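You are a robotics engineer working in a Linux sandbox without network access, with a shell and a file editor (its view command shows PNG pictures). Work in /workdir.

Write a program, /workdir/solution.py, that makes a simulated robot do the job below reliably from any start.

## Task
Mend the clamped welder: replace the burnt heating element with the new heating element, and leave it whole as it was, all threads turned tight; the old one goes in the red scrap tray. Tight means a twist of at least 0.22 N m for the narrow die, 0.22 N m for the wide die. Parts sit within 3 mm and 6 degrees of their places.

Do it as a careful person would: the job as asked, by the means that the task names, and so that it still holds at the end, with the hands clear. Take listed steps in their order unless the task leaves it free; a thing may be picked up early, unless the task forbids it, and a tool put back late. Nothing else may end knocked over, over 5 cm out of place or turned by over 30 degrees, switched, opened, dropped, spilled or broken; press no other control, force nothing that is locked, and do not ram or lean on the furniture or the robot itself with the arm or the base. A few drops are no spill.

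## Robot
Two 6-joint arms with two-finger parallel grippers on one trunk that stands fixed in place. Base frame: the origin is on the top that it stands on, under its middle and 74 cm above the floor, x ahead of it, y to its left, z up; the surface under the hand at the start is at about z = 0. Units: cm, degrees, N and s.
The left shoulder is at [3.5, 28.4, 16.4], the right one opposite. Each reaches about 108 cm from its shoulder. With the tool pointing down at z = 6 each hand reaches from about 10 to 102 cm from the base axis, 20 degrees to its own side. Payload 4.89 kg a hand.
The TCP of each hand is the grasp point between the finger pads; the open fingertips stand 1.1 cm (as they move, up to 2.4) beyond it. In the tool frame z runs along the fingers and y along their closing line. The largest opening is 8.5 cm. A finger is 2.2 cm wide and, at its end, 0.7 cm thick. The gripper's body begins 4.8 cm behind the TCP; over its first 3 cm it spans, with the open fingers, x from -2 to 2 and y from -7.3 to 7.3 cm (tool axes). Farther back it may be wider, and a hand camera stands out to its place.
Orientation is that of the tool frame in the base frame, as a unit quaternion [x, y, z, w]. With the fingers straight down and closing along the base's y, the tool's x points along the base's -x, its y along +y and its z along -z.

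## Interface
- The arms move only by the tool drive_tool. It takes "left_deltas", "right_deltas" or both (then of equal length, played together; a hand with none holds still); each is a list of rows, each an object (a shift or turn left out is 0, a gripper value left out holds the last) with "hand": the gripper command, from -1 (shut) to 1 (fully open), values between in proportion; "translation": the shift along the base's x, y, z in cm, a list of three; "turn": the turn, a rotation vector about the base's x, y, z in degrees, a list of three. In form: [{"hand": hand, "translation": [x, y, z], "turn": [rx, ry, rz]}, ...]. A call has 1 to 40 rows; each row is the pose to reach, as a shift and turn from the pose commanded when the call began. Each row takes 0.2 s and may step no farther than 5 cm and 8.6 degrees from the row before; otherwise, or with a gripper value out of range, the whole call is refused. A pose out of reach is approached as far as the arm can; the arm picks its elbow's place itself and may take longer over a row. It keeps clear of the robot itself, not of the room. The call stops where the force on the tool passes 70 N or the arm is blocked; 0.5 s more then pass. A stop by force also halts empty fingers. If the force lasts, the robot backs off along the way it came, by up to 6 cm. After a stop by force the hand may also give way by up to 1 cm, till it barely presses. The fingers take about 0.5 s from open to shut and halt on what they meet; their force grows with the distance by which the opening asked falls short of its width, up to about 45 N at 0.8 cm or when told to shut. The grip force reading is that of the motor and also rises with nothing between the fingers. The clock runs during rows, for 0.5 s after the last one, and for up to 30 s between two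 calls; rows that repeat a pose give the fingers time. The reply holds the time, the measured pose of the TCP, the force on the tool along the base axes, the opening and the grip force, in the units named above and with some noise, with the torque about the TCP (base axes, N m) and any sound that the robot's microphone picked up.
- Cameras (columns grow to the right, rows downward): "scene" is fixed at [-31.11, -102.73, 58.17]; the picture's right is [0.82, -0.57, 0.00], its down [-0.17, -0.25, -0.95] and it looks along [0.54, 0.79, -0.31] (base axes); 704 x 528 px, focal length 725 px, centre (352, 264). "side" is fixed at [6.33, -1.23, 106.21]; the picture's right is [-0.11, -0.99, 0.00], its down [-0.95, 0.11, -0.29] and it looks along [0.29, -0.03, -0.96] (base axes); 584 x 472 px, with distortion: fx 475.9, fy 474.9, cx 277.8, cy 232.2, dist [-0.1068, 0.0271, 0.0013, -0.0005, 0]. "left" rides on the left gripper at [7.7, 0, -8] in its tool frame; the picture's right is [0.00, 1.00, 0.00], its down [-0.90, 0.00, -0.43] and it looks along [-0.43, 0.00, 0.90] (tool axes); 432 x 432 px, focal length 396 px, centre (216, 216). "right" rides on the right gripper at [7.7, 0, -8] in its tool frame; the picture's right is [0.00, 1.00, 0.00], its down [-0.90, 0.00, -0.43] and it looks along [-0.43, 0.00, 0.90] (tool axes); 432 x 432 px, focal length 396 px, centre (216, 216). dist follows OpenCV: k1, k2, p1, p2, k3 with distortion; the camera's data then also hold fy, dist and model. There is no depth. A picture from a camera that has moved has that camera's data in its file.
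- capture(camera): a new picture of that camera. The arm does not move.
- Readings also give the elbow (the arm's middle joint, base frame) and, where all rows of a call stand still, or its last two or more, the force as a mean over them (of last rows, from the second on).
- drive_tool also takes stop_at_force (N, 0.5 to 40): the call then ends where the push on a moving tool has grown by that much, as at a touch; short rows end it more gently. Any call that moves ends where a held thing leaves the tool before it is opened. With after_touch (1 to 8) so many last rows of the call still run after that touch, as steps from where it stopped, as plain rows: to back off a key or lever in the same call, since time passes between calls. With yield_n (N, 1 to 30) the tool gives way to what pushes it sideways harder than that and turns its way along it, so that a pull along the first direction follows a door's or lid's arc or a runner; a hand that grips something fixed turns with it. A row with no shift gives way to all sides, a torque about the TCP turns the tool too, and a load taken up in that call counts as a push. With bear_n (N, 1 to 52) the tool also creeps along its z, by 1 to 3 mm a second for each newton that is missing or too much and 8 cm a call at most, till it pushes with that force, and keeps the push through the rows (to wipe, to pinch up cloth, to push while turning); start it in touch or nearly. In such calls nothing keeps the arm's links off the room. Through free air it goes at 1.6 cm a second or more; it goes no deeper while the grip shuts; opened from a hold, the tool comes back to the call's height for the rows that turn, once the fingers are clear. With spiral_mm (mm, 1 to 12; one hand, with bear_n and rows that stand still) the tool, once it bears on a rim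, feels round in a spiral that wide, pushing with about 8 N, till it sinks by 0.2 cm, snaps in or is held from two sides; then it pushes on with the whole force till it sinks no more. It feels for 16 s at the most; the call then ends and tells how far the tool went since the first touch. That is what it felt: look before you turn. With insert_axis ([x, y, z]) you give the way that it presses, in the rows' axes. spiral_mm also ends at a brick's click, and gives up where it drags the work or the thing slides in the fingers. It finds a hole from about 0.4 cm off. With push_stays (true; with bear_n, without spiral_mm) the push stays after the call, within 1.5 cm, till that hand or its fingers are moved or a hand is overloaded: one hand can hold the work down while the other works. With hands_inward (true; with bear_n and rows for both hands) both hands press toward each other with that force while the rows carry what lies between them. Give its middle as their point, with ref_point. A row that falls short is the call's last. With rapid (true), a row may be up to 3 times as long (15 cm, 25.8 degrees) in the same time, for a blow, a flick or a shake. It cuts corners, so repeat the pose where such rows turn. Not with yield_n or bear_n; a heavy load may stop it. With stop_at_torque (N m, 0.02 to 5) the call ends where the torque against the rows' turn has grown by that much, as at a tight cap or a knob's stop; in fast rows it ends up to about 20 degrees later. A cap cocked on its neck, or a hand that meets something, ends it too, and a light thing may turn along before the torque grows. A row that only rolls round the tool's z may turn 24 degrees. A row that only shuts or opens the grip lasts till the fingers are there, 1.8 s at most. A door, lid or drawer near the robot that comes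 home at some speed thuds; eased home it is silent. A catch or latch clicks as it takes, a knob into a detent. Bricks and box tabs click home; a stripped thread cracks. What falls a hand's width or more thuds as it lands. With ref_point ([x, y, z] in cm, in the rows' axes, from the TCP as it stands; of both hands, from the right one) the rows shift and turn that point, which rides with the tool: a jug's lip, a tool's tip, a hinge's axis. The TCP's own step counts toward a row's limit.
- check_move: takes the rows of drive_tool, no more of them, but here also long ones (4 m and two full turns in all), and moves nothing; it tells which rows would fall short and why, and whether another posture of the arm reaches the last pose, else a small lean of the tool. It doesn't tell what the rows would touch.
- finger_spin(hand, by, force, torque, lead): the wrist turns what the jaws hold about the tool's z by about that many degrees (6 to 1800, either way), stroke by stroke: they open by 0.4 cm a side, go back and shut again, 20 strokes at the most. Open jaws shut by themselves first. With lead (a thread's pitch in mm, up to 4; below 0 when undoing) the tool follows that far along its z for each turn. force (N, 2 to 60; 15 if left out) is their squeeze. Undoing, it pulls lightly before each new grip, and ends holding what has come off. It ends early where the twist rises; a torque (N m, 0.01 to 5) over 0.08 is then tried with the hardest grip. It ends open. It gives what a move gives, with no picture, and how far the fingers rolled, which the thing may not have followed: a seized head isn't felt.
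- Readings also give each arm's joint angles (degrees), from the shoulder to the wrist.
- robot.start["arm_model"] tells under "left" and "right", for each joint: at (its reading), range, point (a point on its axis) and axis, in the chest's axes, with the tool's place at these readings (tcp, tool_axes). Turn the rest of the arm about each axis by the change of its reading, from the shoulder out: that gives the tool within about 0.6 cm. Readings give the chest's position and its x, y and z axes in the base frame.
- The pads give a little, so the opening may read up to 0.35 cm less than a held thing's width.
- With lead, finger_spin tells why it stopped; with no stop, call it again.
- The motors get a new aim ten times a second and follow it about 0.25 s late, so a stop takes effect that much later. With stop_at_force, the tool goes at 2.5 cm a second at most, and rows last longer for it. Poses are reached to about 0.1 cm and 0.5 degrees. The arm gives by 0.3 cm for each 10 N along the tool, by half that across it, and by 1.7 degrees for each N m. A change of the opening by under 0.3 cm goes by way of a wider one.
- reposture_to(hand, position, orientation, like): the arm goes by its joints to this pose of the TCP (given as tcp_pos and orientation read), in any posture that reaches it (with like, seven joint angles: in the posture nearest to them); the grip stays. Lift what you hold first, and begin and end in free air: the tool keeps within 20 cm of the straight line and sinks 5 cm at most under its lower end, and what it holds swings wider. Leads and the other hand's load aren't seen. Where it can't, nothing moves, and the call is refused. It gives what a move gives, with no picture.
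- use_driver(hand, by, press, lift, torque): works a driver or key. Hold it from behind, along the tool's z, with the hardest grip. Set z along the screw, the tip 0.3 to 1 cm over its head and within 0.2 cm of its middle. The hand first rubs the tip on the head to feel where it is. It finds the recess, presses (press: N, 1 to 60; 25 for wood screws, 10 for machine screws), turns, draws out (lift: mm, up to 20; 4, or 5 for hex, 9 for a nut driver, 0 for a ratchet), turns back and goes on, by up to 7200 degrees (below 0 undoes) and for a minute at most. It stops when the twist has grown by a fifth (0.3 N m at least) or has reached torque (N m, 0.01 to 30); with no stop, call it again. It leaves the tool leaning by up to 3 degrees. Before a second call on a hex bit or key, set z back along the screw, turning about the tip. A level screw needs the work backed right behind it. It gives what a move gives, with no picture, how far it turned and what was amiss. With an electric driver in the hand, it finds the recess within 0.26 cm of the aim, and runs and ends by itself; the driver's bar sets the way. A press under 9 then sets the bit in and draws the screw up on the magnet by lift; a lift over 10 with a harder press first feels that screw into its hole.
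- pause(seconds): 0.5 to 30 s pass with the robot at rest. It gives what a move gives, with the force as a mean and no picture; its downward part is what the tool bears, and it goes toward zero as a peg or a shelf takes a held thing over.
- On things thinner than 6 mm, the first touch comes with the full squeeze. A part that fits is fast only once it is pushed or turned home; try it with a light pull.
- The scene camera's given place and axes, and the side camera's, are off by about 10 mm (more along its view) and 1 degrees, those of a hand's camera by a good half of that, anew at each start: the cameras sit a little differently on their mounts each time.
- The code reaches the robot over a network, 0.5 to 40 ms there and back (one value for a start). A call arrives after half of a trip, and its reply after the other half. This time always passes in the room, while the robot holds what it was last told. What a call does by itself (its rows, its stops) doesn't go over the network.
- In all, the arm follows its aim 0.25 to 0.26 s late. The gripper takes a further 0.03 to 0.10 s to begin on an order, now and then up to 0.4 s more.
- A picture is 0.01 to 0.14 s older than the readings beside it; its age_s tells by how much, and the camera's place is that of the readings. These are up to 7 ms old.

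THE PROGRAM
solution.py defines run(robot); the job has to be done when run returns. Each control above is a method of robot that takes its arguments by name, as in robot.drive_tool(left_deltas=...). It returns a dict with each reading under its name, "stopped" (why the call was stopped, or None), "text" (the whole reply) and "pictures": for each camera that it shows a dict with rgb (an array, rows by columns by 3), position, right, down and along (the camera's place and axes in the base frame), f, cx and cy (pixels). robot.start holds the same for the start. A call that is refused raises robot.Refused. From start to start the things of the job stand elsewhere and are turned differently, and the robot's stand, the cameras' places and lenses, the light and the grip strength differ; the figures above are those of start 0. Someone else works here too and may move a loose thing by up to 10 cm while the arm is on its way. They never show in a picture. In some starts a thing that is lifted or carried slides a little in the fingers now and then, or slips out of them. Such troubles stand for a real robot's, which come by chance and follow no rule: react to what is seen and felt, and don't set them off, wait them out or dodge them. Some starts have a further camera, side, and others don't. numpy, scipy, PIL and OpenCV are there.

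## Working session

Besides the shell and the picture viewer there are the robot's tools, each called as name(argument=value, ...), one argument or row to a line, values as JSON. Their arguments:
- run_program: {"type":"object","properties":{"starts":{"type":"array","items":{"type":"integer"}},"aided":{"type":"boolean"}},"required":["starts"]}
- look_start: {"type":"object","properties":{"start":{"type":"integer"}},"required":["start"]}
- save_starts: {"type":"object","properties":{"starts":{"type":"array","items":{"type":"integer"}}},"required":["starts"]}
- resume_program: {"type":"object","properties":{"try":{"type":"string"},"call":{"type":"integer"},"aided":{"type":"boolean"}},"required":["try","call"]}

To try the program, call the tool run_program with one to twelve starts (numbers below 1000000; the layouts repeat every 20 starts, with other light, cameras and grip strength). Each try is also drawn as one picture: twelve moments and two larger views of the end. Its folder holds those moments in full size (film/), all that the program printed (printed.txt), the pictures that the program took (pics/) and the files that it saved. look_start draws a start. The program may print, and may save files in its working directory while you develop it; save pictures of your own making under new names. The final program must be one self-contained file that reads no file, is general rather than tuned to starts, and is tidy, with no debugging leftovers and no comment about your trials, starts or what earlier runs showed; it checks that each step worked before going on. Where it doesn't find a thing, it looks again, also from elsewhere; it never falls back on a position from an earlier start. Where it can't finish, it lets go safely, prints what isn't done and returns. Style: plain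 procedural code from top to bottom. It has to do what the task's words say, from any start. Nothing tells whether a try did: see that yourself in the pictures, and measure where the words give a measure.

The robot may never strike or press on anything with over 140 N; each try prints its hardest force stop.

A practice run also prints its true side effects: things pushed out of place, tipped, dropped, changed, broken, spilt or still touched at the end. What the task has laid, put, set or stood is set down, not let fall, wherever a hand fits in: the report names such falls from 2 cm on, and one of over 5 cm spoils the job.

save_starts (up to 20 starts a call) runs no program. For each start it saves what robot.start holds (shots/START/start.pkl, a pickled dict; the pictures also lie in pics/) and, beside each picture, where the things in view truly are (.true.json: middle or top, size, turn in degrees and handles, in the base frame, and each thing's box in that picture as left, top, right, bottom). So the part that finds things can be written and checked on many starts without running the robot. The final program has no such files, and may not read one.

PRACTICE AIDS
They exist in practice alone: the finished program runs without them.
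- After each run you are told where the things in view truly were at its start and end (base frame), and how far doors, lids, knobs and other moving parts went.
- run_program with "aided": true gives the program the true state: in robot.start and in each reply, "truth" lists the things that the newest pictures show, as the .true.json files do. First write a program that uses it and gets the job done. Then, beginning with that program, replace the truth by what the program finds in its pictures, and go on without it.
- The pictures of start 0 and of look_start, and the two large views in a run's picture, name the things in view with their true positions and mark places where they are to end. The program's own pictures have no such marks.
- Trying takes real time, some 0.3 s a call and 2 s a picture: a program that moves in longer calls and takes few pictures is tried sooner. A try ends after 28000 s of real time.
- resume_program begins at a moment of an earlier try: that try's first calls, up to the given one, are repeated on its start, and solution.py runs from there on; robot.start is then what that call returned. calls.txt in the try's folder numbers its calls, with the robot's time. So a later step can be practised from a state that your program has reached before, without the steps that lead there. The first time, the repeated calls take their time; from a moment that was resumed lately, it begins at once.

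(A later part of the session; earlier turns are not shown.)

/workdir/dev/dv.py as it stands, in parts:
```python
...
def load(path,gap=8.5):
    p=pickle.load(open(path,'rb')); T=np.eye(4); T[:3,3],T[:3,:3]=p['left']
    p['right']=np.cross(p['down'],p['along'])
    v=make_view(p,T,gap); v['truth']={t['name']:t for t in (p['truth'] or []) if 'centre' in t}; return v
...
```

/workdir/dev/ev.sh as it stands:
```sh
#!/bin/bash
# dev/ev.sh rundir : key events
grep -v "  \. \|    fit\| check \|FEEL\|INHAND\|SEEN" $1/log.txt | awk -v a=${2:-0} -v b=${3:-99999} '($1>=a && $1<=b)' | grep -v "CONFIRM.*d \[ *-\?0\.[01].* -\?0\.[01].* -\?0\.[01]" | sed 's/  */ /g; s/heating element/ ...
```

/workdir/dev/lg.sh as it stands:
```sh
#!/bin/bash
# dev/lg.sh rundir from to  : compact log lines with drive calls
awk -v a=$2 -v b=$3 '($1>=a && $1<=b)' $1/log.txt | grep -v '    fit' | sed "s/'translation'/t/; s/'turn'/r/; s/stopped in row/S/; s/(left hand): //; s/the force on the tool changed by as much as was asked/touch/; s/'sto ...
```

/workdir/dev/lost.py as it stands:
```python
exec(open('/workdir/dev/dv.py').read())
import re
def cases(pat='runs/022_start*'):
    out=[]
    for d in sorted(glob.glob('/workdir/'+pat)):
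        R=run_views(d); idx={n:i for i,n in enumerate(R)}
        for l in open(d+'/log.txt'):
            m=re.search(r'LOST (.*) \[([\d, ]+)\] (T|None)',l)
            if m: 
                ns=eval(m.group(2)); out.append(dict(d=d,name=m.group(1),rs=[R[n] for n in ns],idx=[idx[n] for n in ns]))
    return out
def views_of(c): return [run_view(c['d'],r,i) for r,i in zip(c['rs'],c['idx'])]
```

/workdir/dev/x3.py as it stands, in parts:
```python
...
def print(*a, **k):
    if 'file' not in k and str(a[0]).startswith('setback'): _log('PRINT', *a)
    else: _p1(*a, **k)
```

```bash
cd /workdir && dev/ev.sh runs/026_start113 | grep -v "DONE" | tail -32 | head -24; echo; dev/ev.sh runs/026_start119 | head -40
```

```text
 174 291.3 SPOT terminal guard [26.18 -6.43 0.02] y-90.0 t0.0 tool [26.18 -6.43 3.4 ] y-90.0 t0.0
 193 315.9 SPOT upper half plate [26.18 7.07 0.02] y-90.0 t0.0 tool [26.18 7.07 2.2 ] y-90.0 t0.0
 212 340.2 SPOT porcelain bridge [17.18 -3.92 0.02] y-90.0 t0.0 tool [17.18 -4.32 2.4 ] y-90.0 t0.0
 239 380.7 RECOG scrap tray [225, 229, 234, 239] [28.67 31.53 -0.13] y-90.1 t0.8 0.79 617
 239 380.7 LOCATE scrap tray [28.67 31.53 -0.13] y-90.1 t0.8 T [28.7, 31.5, 1.1] y-90.0 t0 z[0.0, 2.2]
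 278 438.4 RECOG new  [265, 269, 273, 278] [46.87 21.7 -0.03] y-97.3 t1.6 0.63 278
 278 438.4 LOCATE new  [46.87 21.7 -0.03] y-97.3 t1.6 T [46.8, 21.7, 0.9] y-97.0 t0 z[-0.1, 1.9]
 279 438.4 GRIP new  False w 0.52 skew 0.0 up [-0. -0. 1.] tool [45.84 14.24 2.81] y-7.3 t1.6
 281 468.2 CONFIRM new  [46.86 21.7 0.02] y-97.3 t1.6 d [-0. -0.01 0.05] T [46.8, 21.7, 0.9] y-97.0 t0 z[-0.1, 1.9]
 295 481.8 SPOT new  [ 17.17 -16.92 0.02] y90.0 t0.0 tool [17.17 -9.38 2.82] y180.0 t0.0
 297 488.8 PRINT setback: the arm fell short of its aim
 304 488.8 SPOT new  [ 17.17 -16.92 0.02] y90.0 t0.0 tool [17.11 -9.38 2.84] y-180.0 t0.1
 314 498.3 locate RAISED the arm fell short of its aim
 314 498.3 PRINT setback: the arm fell short of its aim
 319 499.7 locate RAISED the arm fell short of its aim
 319 499.7 PRINT setback: the arm fell short of its aim
 324 501.2 locate RAISED the arm fell short of its aim
 324 501.2 PRINT setback: the arm fell short of its aim
 329 502.6 locate RAISED the arm fell short of its aim
 329 502.6 PRINT setback: the arm fell short of its aim
 334 504.1 locate RAISED the arm fell short of its aim
 334 504.1 PRINT setback: the arm fell short of its aim
 339 505.5 locate RAISED the arm fell short of its aim
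 339 505.5 PRINT setback: the arm fell short of its aim

 35 53.1 WELDER [38.22 -2.97 0. ] y-90.0 t0.0 [-0.35 0.31 -0.67] [-0.15 -0.08 0.21] T [38.2, -3.0, 4.8] y-90.0 t0 z[4.2, 5.4]
 37 53.1 SPOT upper half plate [26.22 -2.98 0.01] y-90.0 t0.0 tool [26.22 -2.98 2.18] y-90.0 t0.0
 39 53.1 SPOT terminal guard [ 26.23 -16.48 0.01] y-90.0 t0.0 tool [ 26.23 -16.48 3.39] y-90.0 t0.0
 41 53.1 SPOT porcelain bridge [16.72 -7.48 0.01] y-90.0 t0.0 tool [16.72 -7.88 2.38] y-90.0 t0.0
 43 53.1 SPOT wide die [16.72 -1.98 0.01] y-90.0 t0.0 tool [16.72 -1.98 3.1 ] y-90.0 t0.0
 45 53.1 SPOT narrow die [17.21 5.02 0.01] y-90.0 t0.0 tool [17.21 5.02 3.1 ] y-90.0 t0.0
 94 157.4 SPOT narrow die [17.21 5.02 0.01] y-90.0 t0.0 tool [17.21 5.02 3.1 ] y-90.0 t0.0
 104 175.8 DONE narrow die park
 153 263.2 SPOT wide die [16.72 -1.98 0.01] y-90.0 t0.0 tool [16.72 -1.98 3.1 ] y-90.0 t0.0
 155 266.8 PRINT setback: the wide die slipped out of the fingers
 175 289.6 RECOG wide die [162, 166, 170, 175] [32.43 -5.04 2.41] y91.4 t90.2 0.81 239
 175 289.6 LOCATE wide die [32.43 -5.04 2.41] y92.1 t90.2 T [30.6, -5.2, 2.4] y92.0 t90 z[-1.1, 6.0]
 176 289.6 GRIP wide die False w 5.0 skew 0.0 up [0. 0. 1.] tool [29.89 -5.14 3.32] y2.1 t40.2
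 179 315.0 CONFIRM wide die [32.43 -5.05 2.44] y-178.0 t90.1 d [ 0.03 -0. 0.01] T [30.6, -5.2, 2.4] y92.0 t90 z[-1.1, 6.0]
 188 326.7 SPOT wide die [26.22 -6.98 0.01] y-90.0 t0.0 tool [26.22 -7.89 2.54] y-90.0 t50.0
 197 344.6 locate RAISED the arm fell short of its aim
 197 344.6 PRINT setback: the arm fell short of its aim
 200 346.1 locate RAISED the arm fell short of its aim
 200 346.1 PRINT setback: the arm fell short of its aim
 203 347.5 locate RAISED the arm fell short of its aim
 203 347.5 PRINT setback: the arm fell short of its aim
 206 349.0 locate RAISED the arm fell short of its aim
 206 349.0 PRINT setback: the arm fell short of its aim
 209 350.5 locate RAISED the arm fell short of its aim
 209 350.5 PRINT setback: the arm fell short of its aim
 212 351.9 locate RAISED the arm fell short of its aim
 212 351.9 PRINT setback: the arm fell short of its aim
 215 353.4 locate RAISED the arm fell short of its aim
 215 353.4 PRINT setback: the arm fell short of its aim
 218 354.9 locate RAISED the arm fell short of its aim
 218 354.9 PRINT setback: the arm fell short of its aim
 219 355.6 move_part RAISED too many setbacks with the wide die
 219 355.6 PRINT Stopped: too many setbacks with the wide die. Not done: take off the wide die; take off the terminal guard; take off the upper half plate; take off the porcelain bridge; put
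```

```bash
cd /workdir && dev/lg.sh runs/026_start107 166 173 330; echo; dev/lg.sh runs/026_start113 292 320 300; echo; dev/lg.sh runs/026_start119 186 201 330
```

```text
 166  267.0 check every row is in reach
 167  267.0 check every row is in reach
 167  267.0 SPOT wide die [42.25 41.01  0.01] y-90.0 t0.0 tool [42.25 41.01  3.11] y-90.0 t0.0
 168  272.5   . 22 {t: [3.08, 35.59, -4.53], r: [-0.0, 0.0, 59.0]} [31.35, 28.55, 6.03] F [0.7, -0.1, -2.2] T [-0.01, 0.03, -0.01] g 4.95 28.2 j 171.9 
 169  277.4   . 22 {t: [1.11, 12.46, 1.09], r: [0.18, 0.04, -90.96]} [32.48, 41.02, 7.22] F [0.0, 0.8, -1.5] T [0.02, 0.01, 0.01] g 4.95 27.5 j 52.8 
 170  282.3   . 22 {t: [-0.01, -0.01, 0.0], r: [-0.14, -0.32, -163.69]} [32.5, 41.01, 7.19] F [-1.4, -0.4, -1.1] T [0.0, -0.01, 0.01] g 4.95 27.8 j -111.0 
 171  284.1   . 8 {t: [9.75, 0.0, -1.12], r: [-0.01, 0.0, -7.44]} [38.48, 40.95, 7.16] F [0.2, 0.6, 0.0] T [-0.02, 0.01, -0.02] g 4.95 27.5 j -112.6 S 7 the arm was blocked (forearm on something outside); the comm
 171  284.1 PRINT setback: the arm was stopped on its way
 172  284.1 check every row is in reach
 173  284.1 check every row is in reach
 173  284.1 SPOT wide die [16.26 -6.99  0.02] y-90.0 t0.0 tool [16.26 -6.99  3.11] y-90.0 t0.0

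 292  481.8 check left hand would fall short: row 4, 5 (row 4: the arm would meet the other arm; short by 7.9 cm and 2.0 degrees; no clear posture reaches the last pose from here
 293  481.8 check left hand would fall short: row 4, 5 (row 4: the arm would meet the other arm; short by 9.8 cm and 1.0 degrees; no clear posture reaches the last pose from here
 294  481.8 check every row is in reach
 295  481.8 check every row is in reach
 295  481.8 SPOT new heating element [ 17.17 -16.92   0.02] y90.0 t0.0 tool [17.17 -9.38  2.82] y180.0 t0.0
 296  487.0   . 22 {t: [-25.84, -23.19, 0.73], r: [0.0, -0.0, -30.14]} [20.11, -9.06, 8.29] F [-0.1, 0.3, -0.6] T [-0.04, 0.02, 0.0] g 0.6 33.0 j 22.7 
 297  488.8   . 22 {t: [-6.73, -1.38, -0.88], r: [1.53, -0.29, -113.04]} [14.07, -16.91, 9.23] F [0.2, 0.4, -0.1] T [-0.03, 0.0, 0.04] g 0.6 33.1 j 21.0 
 297  488.8 PRINT setback: the arm fell short of its aim
 298  488.8 check left hand would fall short: row 1, 2, 3 (row 1: the arm would meet the other arm; short by 4.4 cm and 24.0 degrees; no clear posture reaches the last pose from 
 299  488.8 check left hand would fall short: row 1, 2, 3 (row 1: the arm would meet the other arm; short by 8.9 cm and 24.0 degrees; no clear posture reaches the last pose from 
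 300  488.8 check left hand would fall short: row 1, 2, 3 (row 1: the arm would meet the other arm; short by 7.9 cm and 24.0 degrees; no clear posture reaches the last pose from 
 301  488.8 check left hand would fall short: row 1, 2, 3 (row 1: the arm would meet the other arm; short by 9.6 cm and 24.0 degrees; no clear posture reaches the last pose from 
 302  488.8 check left hand would fall short: row 1, 2, 3 (row 1: the arm would meet the other arm; short by 7.1 cm and 24.0 degrees; no clear posture reaches the last pose from 
 303  488.8 check every row is in reach
 304  488.8 check every row is in reach
 304  488.8 SPOT new heating element [ 17.17 -16.92   0.02] y90.0 t0.0 tool [17.11 -9.38  2.84] y-180.0 t0.1
 305  489.8   . 22 {t: [2.11, 7.46, -1.75], r: [1.62, -0.7, -124.57]} [14.09, -16.91, 9.36] F [0.2, -1.0, -0.4] T [-0.02, 0.04, 0.01] g 0.6 33.0 j 21.0 
 306  493.9   . 24 {t: [0.0, 0.0, -9.33]} {saf: 5} [14.34, -16.91, 3.43] F [-1.1, -0.5, 3.1] T [0.36, -0.31, 0.07] g 0.87 33.3 j 21.6 S 18 touch; the 
 306  493.9 FEEL new heating element True [ 20.01 -11.85   0.79] y-138.1 t2.2 seat [ 16.54 -18.16  -3.04]
 307  494.8   . 1 {'hand': -0.6} [14.27, -16.85, 3.32] F [0.5, 0.3, -0.7] T [0.03, 0.01, 0.0] g 1.73 0.0 j 21.2 
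 308  495.7   . 3 {t: [-0.12, 0.11, 6.0], r: [0.0, -0.0, -0.0]} [14.13, -16.84, 9.04] F [0.1, -0.1, -1.3] T [0.0, -0.03, 0.02] g 1.73 0.1 j 21.4 
 309  496.8   . 1 {'hand': 1.0} [14.13, -16.83, 9.0] F [0.3, 1.0, -0.4] T [-0.06, -0.04, -0.04] g 8.49 0.1 j 21.3 
 310  497.6   . 3 {t: [-0.09, 0.08, 4.0], r: [-0.0, 0.0, -0.0]} [14.05, -16.76, 9.9] F [-0.6, 1.7, -1.1] T [-0.07, -0.12, -0.15] g 8.49 0.2 j 21.3 
 311  497.6 check left hand would fall short: row 1, 2, 3, 4 (row 1: the arm would meet the other arm; short by 6.3 cm and 18.0 degrees; another posture of the arm reaches the la
 312  497.6 check left hand would fall short: row 1, 2, 3 (row 1: the arm would meet the other arm; short by 7.8 cm and 24.0 degrees; another posture of the arm reaches the last 
 313  497.6 check every row is in reach
 314  498.3   . 12 {t: [5.91, 11.84, 14.77], r: [1.66, 0.83, -41.84]} [14.06, -16.77, 9.89] F [-1.2, 1.1, -0.7] T [-0.11, -0.08, -0.13] g 8.49 0.1 j 21.2 
 314  498.3 locate RAISED the arm fell short of its aim
 314  498.3 PRINT setback: the arm fell short of its aim
 315  499.0   . 3 {t: [-0.1, 0.09, 4.0], r: [0.0, -0.0, -0.0]} [14.06, -16.77, 9.89] F [-1.4, 0.8, 0.2] T [-0.09, -0.11, -0.15] g 8.49 0.1 j 21.2 
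 316  499.0 check left hand would fall short: row 1, 2, 3, 4 (row 1: the arm would meet the other arm; short by 6.3 cm and 18.0 degrees; another posture of the arm reaches the la
 317  499.0 check left hand would fall short: row 1, 2, 3 (row 1: the arm would meet the other arm; short by 7.8 cm and 24.0 degrees; another posture of the arm reaches the last 
 318  499.0 check every row is in reach
 319  499.7   . 12 {t: [5.9, 11.85, 14.78], r: [1.74, 0.91, -41.69]} [14.06, -16.77, 9.89] F [-1.3, 1.1, 0.2] T [-0.11, -0.05, -0.16] g 8.49 0.0 j 21.2 
 319  499.7 locate RAISED the arm fell short of its aim
 319  499.7 PRINT setback: the arm fell short of its aim
 320  500.4   . 3 {t: [-0.1, 0.09, 4.0], r: [0.0, -0.0, -0.0]} [14.06, -16.77, 9.89] F [-1.1, 0.6, -0.4] T [-0.11, -0.08, -0.09] g 8.49 0.1 j 21.2 

 186  326.7   . 7 {t: [0.0, 0.0, 2.65]} {saf: 35} [29.94, -5.16, 6.43] F [-0.1, 0.2, -1.6] T [0.0, 0.02, -0.04] g 4.85 28.9 j 59.9 
 186  326.7 FEEL wide die False [32.52 -5.06  5.58] y-0.0 t89.9 seat [-1.91 -5.7   0.17]
 187  326.7 check every row is in reach
 188  326.7 check every row is in reach
 188  326.7 SPOT wide die [26.22 -6.98  0.01] y-90.0 t0.0 tool [26.22 -7.89  2.54] y-90.0 t50.0
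 189  331.9   . 22 {t: [-4.47, -1.08, 0.9], r: [24.06, 44.76, -49.14]} [25.46, -6.3, 7.46] F [-0.3, 0.3, -0.5] T [0.02, -0.01, 0.01] g 4.85 28.8 j 3.1 
 190  335.2   . 14 {t: [0.75, -1.59, -1.72], r: [38.26, 16.48, -35.38]} [26.22, -7.86, 5.59] F [0.0, 0.0, -1.1] T [-0.01, 0.0, 0.0] g 4.85 28.7 j -18.3 
 191  337.5   . 9 {t: [0.0, 0.0, -2.4]} {saf: 3.5} [26.23, -7.81, 3.19] F [0.0, 0.3, -1.6] T [-0.07, 0.0, 0.0] g 4.85 28.6 j -18.3 
 191  337.5 FEEL wide die False [26.23 -6.97  0.61] y-89.8 t0.2 seat [ -0.01 -11.99  -4.8 ]
 192  339.9   . 22 {t: [0.0, 0.0, -2.2]} {saf: 3.5} [26.21, -7.81, 2.53] F [-0.2, -0.2, -0.2] T [0.02, 0.03, 0.0] g 4.85 28.9 j -18.3 S 9 touch; the c
 192  339.9 FEEL wide die True [26.21 -6.97 -0.05] y-89.8 t0.2 seat [ -0.01 -12.01  -5.46]
 193  340.8   . 1 {'hand': 0.4} [26.21, -7.81, 2.53] F [0.1, 0.9, -0.1] T [-0.02, 0.0, -0.01] g 6.02 0.1 j -18.3 
 194  341.9   . 3 {t: [0.02, -4.61, 3.84], r: [0.0, 0.0, 0.0]} [26.11, -12.54, 6.44] F [0.0, 0.2, 0.1] T [0.02, -0.02, 0.01] g 6.02 0.1 j -17.0 
 195  342.8   . 1 {'hand': 1.0} [26.12, -12.54, 6.43] F [-0.4, 0.2, 0.2] T [0.04, 0.0, 0.01] g 8.48 0.0 j -17.0 
 196  342.8 check every row is in reach
 197  344.6   . 22 {t: [3.37, 5.5, 19.08], r: [-19.53, -19.75, 88.32]} [26.2, -12.68, 23.77] F [0.1, 0.1, 0.1] T [-0.02, 0.04, 0.01] g 8.48 0.0 j -17.1 
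 197  344.6 locate RAISED the arm fell short of its aim
 197  344.6 PRINT setback: the arm fell short of its aim
 198  345.3   . 3 {t: [0.02, -3.06, 2.57], r: [-0.0, -0.0, -0.0]} [26.2, -12.68, 23.73] F [-0.3, 0.3, 0.9] T [0.01, -0.02, 0.01] g 8.48 0.0 j -17.0 
 199  345.3 check every row is in reach
 200  346.1   . 17 {t: [3.29, 5.64, 1.78], r: [-19.65, -19.75, 88.33]} [26.2, -12.68, 23.73] F [-0.1, -0.6, 0.3] T [0.02, 0.0, -0.02] g 8.48 0.0 j -17.0 
 200  346.1 locate RAISED the arm fell short of its aim
 200  346.1 PRINT setback: the arm fell short of its aim
 201  346.8   . 3 {t: [0.01, -3.07, 2.56], r: [0.0, 0.0, 0.0]} [26.2, -12.68, 23.73] F [0.3, -0.4, 0.6] T [0.02, -0.02, 0.0] g 8.48 0.0 j -17.0 
```

```bash
cd /workdir; python3 -c "
import pickle,glob
s=pickle.load(open(sorted(glob.glob('shots/*/start.pkl'))[0],'rb'))
import pprint; pprint.pprint(s['arm_model'],width=200,compact=True)"; sed -n 1,400p runs/026_start119/calls.txt | sed -n '195,199p' | cut -c1-400
```

```text
{'left': {'at': [10.5, 0.81, 0.0, 88.2, 89.01, 89.99, 10.5],
          'axis': [[0.0, 0.0, -1.0], [0.1822, 0.9833, 0.0], [0.0, 0.0, 0.0], [0.1822, 0.9833, 0.0], [-0.1822, -0.9833, 0.0], [0.9833, -0.1822, 0.0001], [-0.0001, 0.0001, 1.0]],
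          'point': [[6.0, 42.0, 0.0], [3.49, 28.43, 0.0], [3.49, 28.43, 0.0], [6.46, 41.2, 42.5], [45.0, 34.06, 43.18], [42.68, 21.57, 43.18], [52.52, 19.75, 33.18]],
          'range': [[-170.0, 170.0], [-95.0, 112.0], [0.0, 0.0], [2.0, 164.0], [-66.0, 273.0], [-170.0, 170.0], [-175.0, 175.0]],
          'slides': [False, False, False, False, False, False, False],
          'tcp': [52.52, 19.75, 18.98],
          'tool_axes': [[-1.0, 0.0, -0.0001], [0.0, 1.0, -0.0001], [0.0001, -0.0001, -1.0]]},
 'right': {'at': [-7.99, 1.93, 0.0, 87.7, 89.62, 90.0, -7.99],
           'axis': [[0.0, 0.0, 1.0], [0.139, 0.9903, 0.0], [0.0, 0.0, 0.0], [0.139, 0.9903, 0.0], [-0.139, -0.9903, 0.0], [-0.9903, 0.139, 0.0001], [-0.0001, 0.0, -1.0]],
           'point': [[6.0, -42.0, 0.0], [7.92, -28.33, 0.0], [7.92, -28.33, 0.0], [7.51, -41.51, 42.48], [46.33, -46.95, 42.73], [48.09, -34.38, 42.73], [58.0, -35.77, 32.73]],
           'range': [[-170.0, 170.0], [-95.0, 112.0], [0.0, 0.0], [2.0, 164.0], [-66.0, 273.0], [-170.0, 170.0], [-175.0, 175.0]],
           'slides': [False, False, False, False, False, False, False],
           'tcp': [58.0, -35.76, 18.53],
           'tool_axes': [[-1.0, 0.0, 0.0001], [0.0, 1.0, 0.0], [-0.0001, 0.0, -1.0]]}}
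195 342.8 s drive_tool
196 342.9 s check_move
197 344.6 s drive_tool
198 345.3 s drive_tool
199 345.3 s check_move
```

View /workdir/runs/026_start119/film.png

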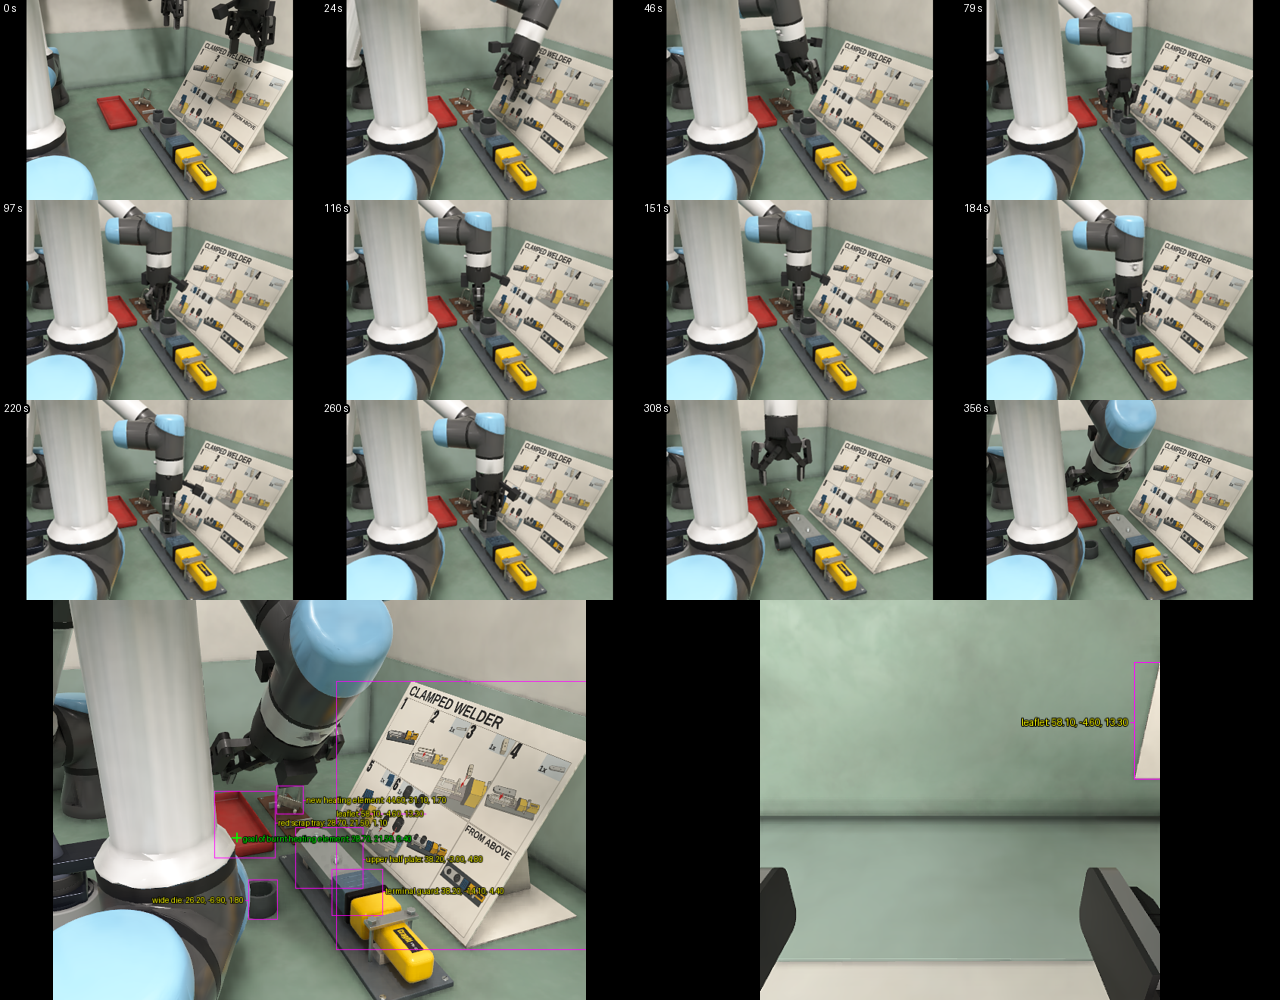

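```bash
cd /workdir && dev/ev.sh runs/026_start109 | grep -n "" | sed -n '12,36p' ; n=$(grep -m1 "doesn't go" runs/026_start109/log.txt | awk '{print $1}'); dev/lg.sh runs/026_start109 $((n-14)) $n 260; echo; n=$(grep -m1 "doesn't go" runs/026_start106/log.txt | awk '{print $1}'); dev/lg.sh runs/026_start106 $((n-10)) $n 260
```

```text
12: 189 311.6 DONE terminal guard park
13: 191 314.4 CONFIRM upper half plate [33.29 -3.03 4.27] y-90.1 t0.1 d [-0.02 0. 0.05] T [33.2, -3.0, 4.8] y-90.0 t0 z[4.2, 5.4]
14: 199 324.2 SPOT upper half plate [21.29 -3.03 0.02] y-90.1 t0.0 tool [21.29 -3.03 2.2 ] y-90.1 t0.0
15: 208 336.3 DONE upper half plate park
16: 221 349.5 SPOT porcelain bridge [ 43.28 -14.06 0.03] y-90.1 t0.0 tool [ 43.27 -14.46 2.4 ] y-90.1 t0.0
17: 230 361.4 DONE porcelain bridge park
18: 250 390.7 RECOG scrap tray [235, 239, 244, 250] [23.8 21.49 -0.08] y-90.1 t0.5 0.83 655
19: 250 390.7 LOCATE scrap tray [23.8 21.49 -0.08] y-90.1 t0.5 T [23.7, 21.5, 1.1] y-90.0 t0 z[0.0, 2.2]
20: 253 401.9 CONFIRM burnt  [33.29 -5.45 3.83] y-90.0 t0.1 d [0.01 0.01 0. ] T [33.2, -5.3, 4.7] y-90.0 t0 z[3.7, 5.8]
21: 260 412.4 PRINT setback: the burnt  doesn't go into the tray
22: 262 412.4 SPOT burnt  [52.84 32.92 0.02] y-90.1 t0.0 tool [52.8 25.27 2.58] y-90.3 t0.2
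23: 289 459.7 RECOG scrap tray [274, 278, 283, 289] [23.79 21.45 -0.11] y-90.1 t0.6 0.79 620
24: 289 459.7 LOCATE scrap tray [23.79 21.45 -0.11] y-90.1 t0.6 T [23.7, 21.5, 1.1] y-90.0 t0 z[0.0, 2.2]
25: 306 482.8 RECOG burnt  [293, 297, 301, 306] [52.87 33.19 -0. ] y-89.4 t0.3 0.82 804
26: 306 482.8 LOCATE burnt  [52.87 33.19 -0. ] y-89.4 t0.3 T [52.7, 33.3, 0.9] y-89.0 t0 z[-0.1, 1.9]
27: 307 482.8 GRIP burnt  True w 4.78 skew 0.0 up [0. 0. 1.] tool [52.94 25.55 2.52] y-89.4 t0.3
28: 310 512.9 CONFIRM burnt  [52.86 33.18 0.02] y-89.5 t0.1 d [ 0. -0.01 0.02] T [52.7, 33.3, 0.9] y-89.0 t0 z[-0.1, 1.9]
29: 318 526.5 PRINT setback: the burnt  doesn't go into the tray
30: 320 526.5 SPOT burnt  [52.84 32.92 0.02] y-90.1 t0.0 tool [52.84 25.25 2.51] y-90.0 t0.4
31: 346 565.4 RECOG scrap tray [331, 335, 340, 346] [23.8 21.43 -0.09] y-90.1 t0.5 0.80 642
32: 346 565.4 LOCATE scrap tray [23.8 21.43 -0.09] y-90.1 t0.5 T [23.7, 21.5, 1.1] y-90.0 t0 z[0.0, 2.2]
33: 363 588.0 RECOG burnt  [350, 354, 358, 363] [53. 32.95 -0.02] y-89.7 t0.3 0.82 804
34: 363 588.0 LOCATE burnt  [53. 32.95 -0.02] y-89.7 t0.3 T [52.9, 33.0, 0.9] y-90.0 t0 z[-0.1, 1.9]
35: 364 588.0 GRIP burnt  True w 4.78 skew 0.0 up [0. 0. 1.] tool [53.03 25.31 2.49] y-89.7 t0.3
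36: 375 633.5 PRINT setback: the burnt  doesn't go into the tray
 246  383.6   . 22 {t: [1.21, -8.04, 0.0], r: [25.15, -4.22, 84.38]} [24.94, 20.52, 24.73] F [0.0, -0.1, 0.9] T [0.0, -0.01, 0.0] g 8.47 0.0 j 27.7 
 247  388.5   . 22 {t: [1.06, -7.08, 0.0], r: [4.96, -25.27, 73.46]} [26.05, 13.32, 24.75] F [-0.4, -1.0, 0.0] T [0.0, 0.01, 0.01] g 8.47 0.1 j 108.8 
 248  390.0   . 5 {t: [0.24, -1.61, -1.22], r: [-1.29, -2.36, 17.31]} [26.3, 11.84, 23.54] F [-1.1, -0.8, -0.3] T [0.01, -0.01, 0.03] g 8.47 0.1 j 125.6 
 249  390.7   . 1 {t: [0, 0, 0]} [26.3, 11.85, 23.55] F [0.4, -0.1, 0.7] T [0.02, -0.02, 0.01] g 8.47 0.1 j 125.6 
 250  390.7 RECOG scrap tray [235, 239, 244, 250] [23.8  21.49 -0.08] y-90.1 t0.5 0.83 655
 250  390.7 LOCATE scrap tray [23.8  21.49 -0.08] y-90.1 t0.5 T [23.7, 21.5, 1.1] y-90.0 t0 z[0.0, 2.2]
 251  399.6   . 22 {t: [5.9, -21.09, 0.0], r: [-9.7, 6.02, -151.95]} [32.29, -9.39, 23.53] F [-0.4, 0.4, 0.1] T [-0.02, -0.03, 0.01] g 8.47 0.0 j -12.1 
 252  401.9   . 9 {t: [1.07, -3.84, -11.2], r: [0.81, 1.3, -27.69]} [33.43, -13.01, 12.34] F [0.9, 1.2, 0.9] T [-0.01, 0.02, 0.01] g 8.47 0.1 j -38.9 
 253  401.9 CONFIRM burnt heating element [33.29 -5.45  3.83] y-90.0 t0.1 d [0.01 0.01 0.  ] T [33.2, -5.3, 4.7] y-90.0 t0 z[3.7, 5.8]
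 254  403.4   . 1 {'hand': 0.42} [33.42, -13.01, 12.34] F [0.6, 0.3, 0.0] T [-0.02, 0.01, -0.04] g 6.01 0.0 j -38.9 
 255  404.3   . 2 {t: [-0.14, -0.07, -1.99], r: [-0.17, -0.0, -0.24]} [33.22, -13.05, 10.26] F [0.2, 0.7, 0.6] T [0.02, -0.03, 0.02] g 6.01 0.0 j -38.7 
 256  406.8   . 10 {t: [0.06, -0.03, -3.91]} {saf: 8} [33.17, -13.26, 6.36] F [-0.2, -0.1, 0.6] T [-0.06, 0.03, 0.01] g 6.01 0.2 j -38.5 
 257  407.7   . 2 {t: [0.11, 0.18, -0.01], r: [-0.17, -0.0, -0.24]} [33.31, -13.09, 6.39] F [-0.2, 0.7, 0.4] T [-0.01, 0.0, -0.02] g 6.01 0.2 j -39.3 
 258  409.1   . 1 {'hand': -1.0} [33.28, -13.09, 6.37] F [-0.3, 0.5, 1.6] T [0.13, 0.07, 0.0] g 4.79 38.4 j -39.4 
 259  412.4   . 14 {t: [0.0, 0.0, 5.37]} {saf: 35} [33.3, -13.2, 11.72] F [0.3, 0.1, -0.9] T [-0.05, 0.0, 0.0] g 4.79 38.6 j -39.2 
 259  412.4 FEEL burnt heating element False [33.34 -5.57  9.11] y-90.1 t0.3 seat [0.13 0.06 5.29]
 260  412.4 check every row is in reach
 260  412.4 PRINT setback: the burnt heating element doesn't go into the tray

 240  397.8   . 22 {t: [0.45, -34.5, -11.62], r: [-30.88, -31.42, -86.29]} [33.04, -2.95, 12.25] F [0.1, -0.5, -0.2] T [0.0, 0.0, 0.0] g 8.53 0.2 j -46.0 
 241  398.5   . 1 {t: [0.0, 0.0, 0.0], r: [-0.0, -0.0, -0.0]} [33.03, -2.94, 12.29] F [0.1, 0.3, 0.1] T [0.03, -0.01, 0.01] g 8.53 0.1 j -46.0 
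 242  398.5 CONFIRM burnt heating element [33.3   4.68  3.86] y-90.7 t0.2 d [-0.06  0.08  0.07] T [33.2, 4.7, 4.7] y-90.0 t0 z[3.7, 5.8]
 243  400.1   . 1 {'hand': 0.42} [33.03, -2.94, 12.29] F [0.3, -0.5, -0.1] T [0.0, -0.03, 0.01] g 6.03 0.0 j -46.0 
 244  401.0   . 2 {t: [0.19, -0.08, -1.97], r: [-0.09, 0.08, 0.14]} [33.3, -2.98, 10.23] F [-0.3, -0.2, 0.8] T [0.0, 0.03, 0.01] g 6.03 0.0 j -46.2 
 245  403.6   . 10 {t: [-0.08, -0.04, -3.91]} {saf: 8} [33.37, -3.13, 6.43] F [-0.8, 0.2, -0.1] T [0.0, 0.01, 0.01] g 6.03 0.0 j -46.1 
 246  404.5   . 2 {t: [-0.15, 0.11, -0.11], r: [-0.09, 0.08, 0.14]} [33.17, -3.02, 6.26] F [-0.1, -1.1, -0.2] T [0.03, -0.03, 0.0] g 6.03 0.0 j -45.5 
 247  405.5   . 2 {t: [0.03, 0.0, 0.0], r: [-0.0, 0.0, -0.24]} [33.17, -3.03, 6.26] F [-0.4, -0.4, -0.7] T [0.02, 0.01, -0.02] g 6.03 0.0 j -46.0 
 248  406.9   . 1 {'hand': -1.0} [33.17, -3.02, 6.27] F [0.6, 0.6, 0.1] T [0.01, 0.0, -0.01] g 4.77 38.6 j -46.0 
 249  410.1   . 13 {t: [0.0, 0.0, 5.19]} {saf: 35} [33.17, -2.96, 11.41] F [0.1, -0.1, 0.6] T [-0.06, -0.01, 0.0] g 4.77 38.2 j -46.1 
 249  410.1 FEEL burnt heating element False [33.2   4.69  8.93] y-90.0 t0.1 seat [-0.07 -0.02  5.14]
 250  410.1 check left hand would fall short: row 4 (row 4: the arm would meet the robot's body; short by 0.3 cm and 0.0 degrees; no clear posture reaches the last pose from here
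 250  410.1 PRINT setback: the burnt heating element doesn't go into the tray
```

```bash
cd /workdir && ls shots | tr '\n' ' '; python3 - <<'E'
import pickle,glob,numpy as np,cv2
ims=[]
for f in sorted(glob.glob('shots/*/start.pkl'))[:20]:
    s=pickle.load(open(f,'rb')); p=s['pictures']['scene']
    print(f.split('/')[1],np.round(p['position']),np.round(s['right_tcp_pos']),end=' | ')
    ims.append(cv2.resize(np.array(p['rgb'],np.uint8),(352,264)))
cv2.imwrite('dev/v1.png',np.vstack([np.hstack(ims[i:i+4]) for i in range(0,12,4)])[...,::-1])
E
```

```text
0 1 10 11 12 13 14 15 16 17 18 19 2 3 4 5 6 7 8 9 0 [ -31. -103.   58.] [ 58. -36.  35.] | 1 [ 15. -76.  41.] [ 53. -19.  37.] | 10 [ 10. -72.  40.] [ 53. -18.  32.] | 11 [ -19. -137.   72.] [ 53. -18.  28.] | 12 [ 11. -76.  40.] [ 52. -20.  31.] | 13 [ -8. -60.  46.] [56. -7. 37.] | 14 [-15. -96.  65.] [ 53. -18.  27.] | 15 [ -8. -70.  38.] [ 52. -20.  33.] | 16 [-10. -63.  46.] [56. -8. 37.] | 17 [ 16. -68.  51.] [55. -8. 27.] | 18 [-21. -95.  61.] [ 57. -19.  28.] | 19 [ -7. -68.  42.] [ 54. -14.  35.] | 2 [   2. -107.   55.] [ 52. -21.  34.] | 3 [ -5. -65.  49.] [ 54. -15.  32.] | 4 [ -5. -66.  49.] [ 60. -23.  27.] | 5 [ 19. -71.  50.] [56. -8. 29.] | 6 [-13. -97.  63.] [47. -8. 34.] | 7 [ -6. -75.  49.] [ 58. -19.  35.] | 8 [  -9. -102.   52.] [ 54. -14.  37.] | 9 [  9. -75.  45.] [ 54. -14.  36.] | 
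```

View /workdir/dev/v1.png

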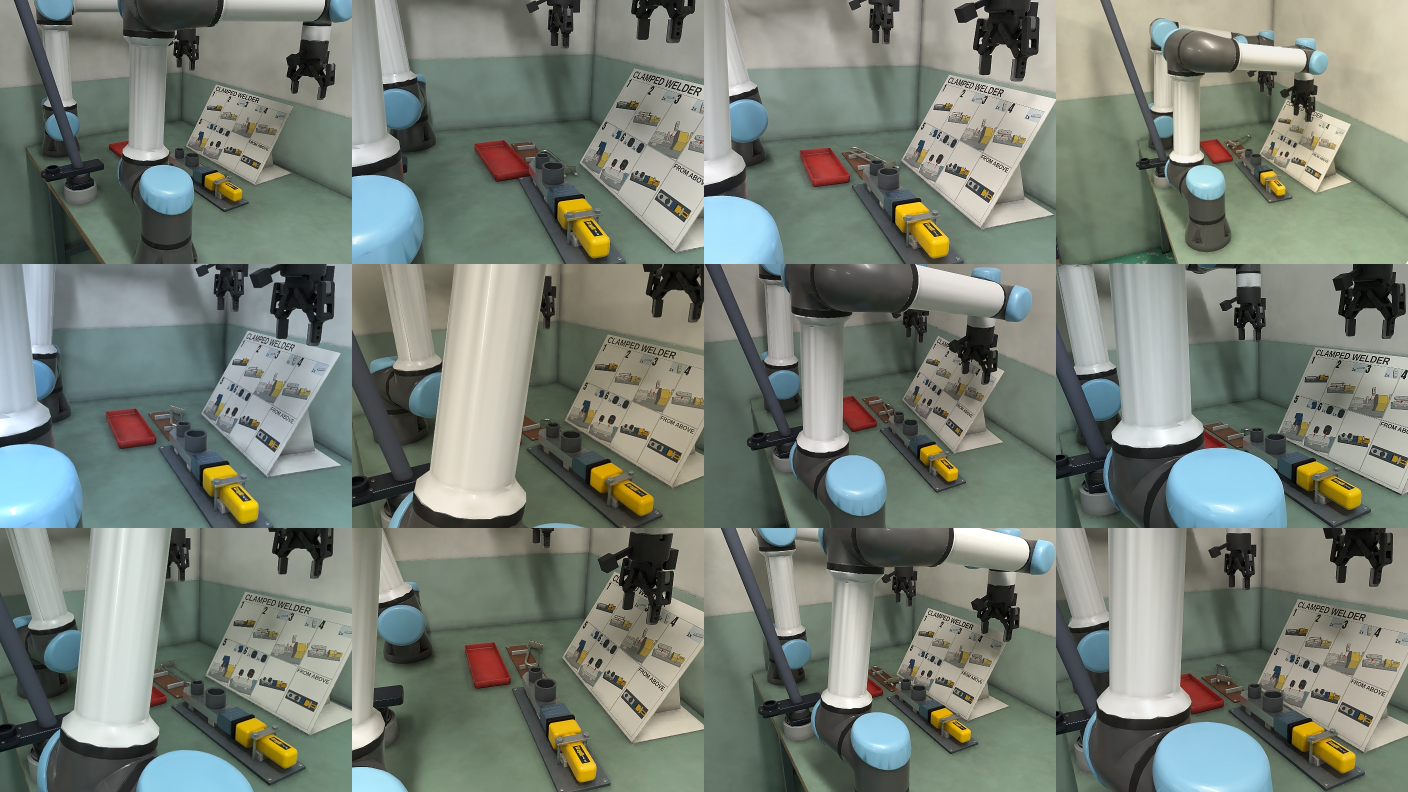

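```bash
cd /workdir && cat dev/off.py; cat dev/x4.py; python3 - <<'E'
import pickle,glob,numpy as np,cv2
ims=[]
for f in sorted(glob.glob('shots/*/start.pkl'))[:20]:
    s=pickle.load(open(f,'rb')); p=s['pictures'].get('side')
    if p is None: continue
    print(f.split('/')[1],np.round(p['position']),end=' | ')
    ims.append(cv2.resize(np.array(p['rgb'],np.uint8),(440,356)))
ims=(ims*9)[:9]
cv2.imwrite('dev/v2.png',np.vstack([np.hstack(ims[i:i+3]) for i in range(0,9,3)])[...,::-1])
E
```

```text
exec(open('/workdir/dev/lost.py').read())
for _f in ['40_motion','50_finding','55_gripping','60_job']: exec(open('/workdir/src/%s.py'%_f).read())
cv2.setNumThreads(1)
_G={}
def offjob(d,r,keep=lambda o,p:True):
    job=SimpleNamespace(welder=r['welder'],mount=r['mount'],table=r['welder'][2,3],places={o:p for o,p in r['places'].items() if keep(o,p)},chance=np.random.default_rng(0),held=None,failed=[],spots={},gap=8.5,tool=r['tool'])
    if d not in _G:
        R=list(run_views(d).values()); V=[run_view(d,R[i],i) for i in range(3,11)]
        _G[d]=np.median(on_skin(job,WIDE,seat_of(job,WIDE),V,[v['tints'] for v in V]),0)
    job.grey=_G[d]; return job

def _run(robot):
    job = new_job(robot); stow_right_arm(job)
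    job.welder = upright(28.2, 7, 0, -90)
    go(job, upright(36, 10, 20, -90) @ TOOL_DOWN)
    out = open('map.txt', 'w')
    for y in range(48, -34, -4):
        line = '%4d ' % y
        for x in range(10, 40, 2):
            t = upright(x, y, 3, -90) @ TOOL_DOWN
            if math.dist((x, y), (6, 42)) < 14.5 or (x > 22 and -12 < y < 20): line += ' .'; continue
            poses = course(job.tool, at_height(t, 12.5), np.zeros(3), 14, 30)
            r = job.robot.check_move(left_deltas=rows_through(job.tool, [*poses, t]))['text']
            line += ' o' if 'every row' in r else ' a' if 'another posture' in r else ' X'
        _print(line, file=out)
    out.close()
0 [  6.  -1. 106.] | 1 [ -40. -113.  101.] | 10 [  -5. -118.  111.] | 11 [  1. -94. 139.] | 12 [  6. -12.  96.] | 13 [ 40. -90.  83.] | 14 [ 60. -61.  64.] | 15 [ 49. -68.  59.] | 16 [ 51. -93.  80.] | 17 [62. 43. 84.] | 18 [ 53. -96.  80.] | 19 [-4. 42. 88.] | 2 [ -48. -106.  105.] | 3 [ 34. -79. 104.] | 4 [  8. -64. 114.] | 5 [ -17. -120.  106.] | 6 [ 29. -81. 102.] | 7 [ -30. -130.   98.] | 8 [  37. -128.  104.] | 9 [ -13. -125.  104.] | 
```

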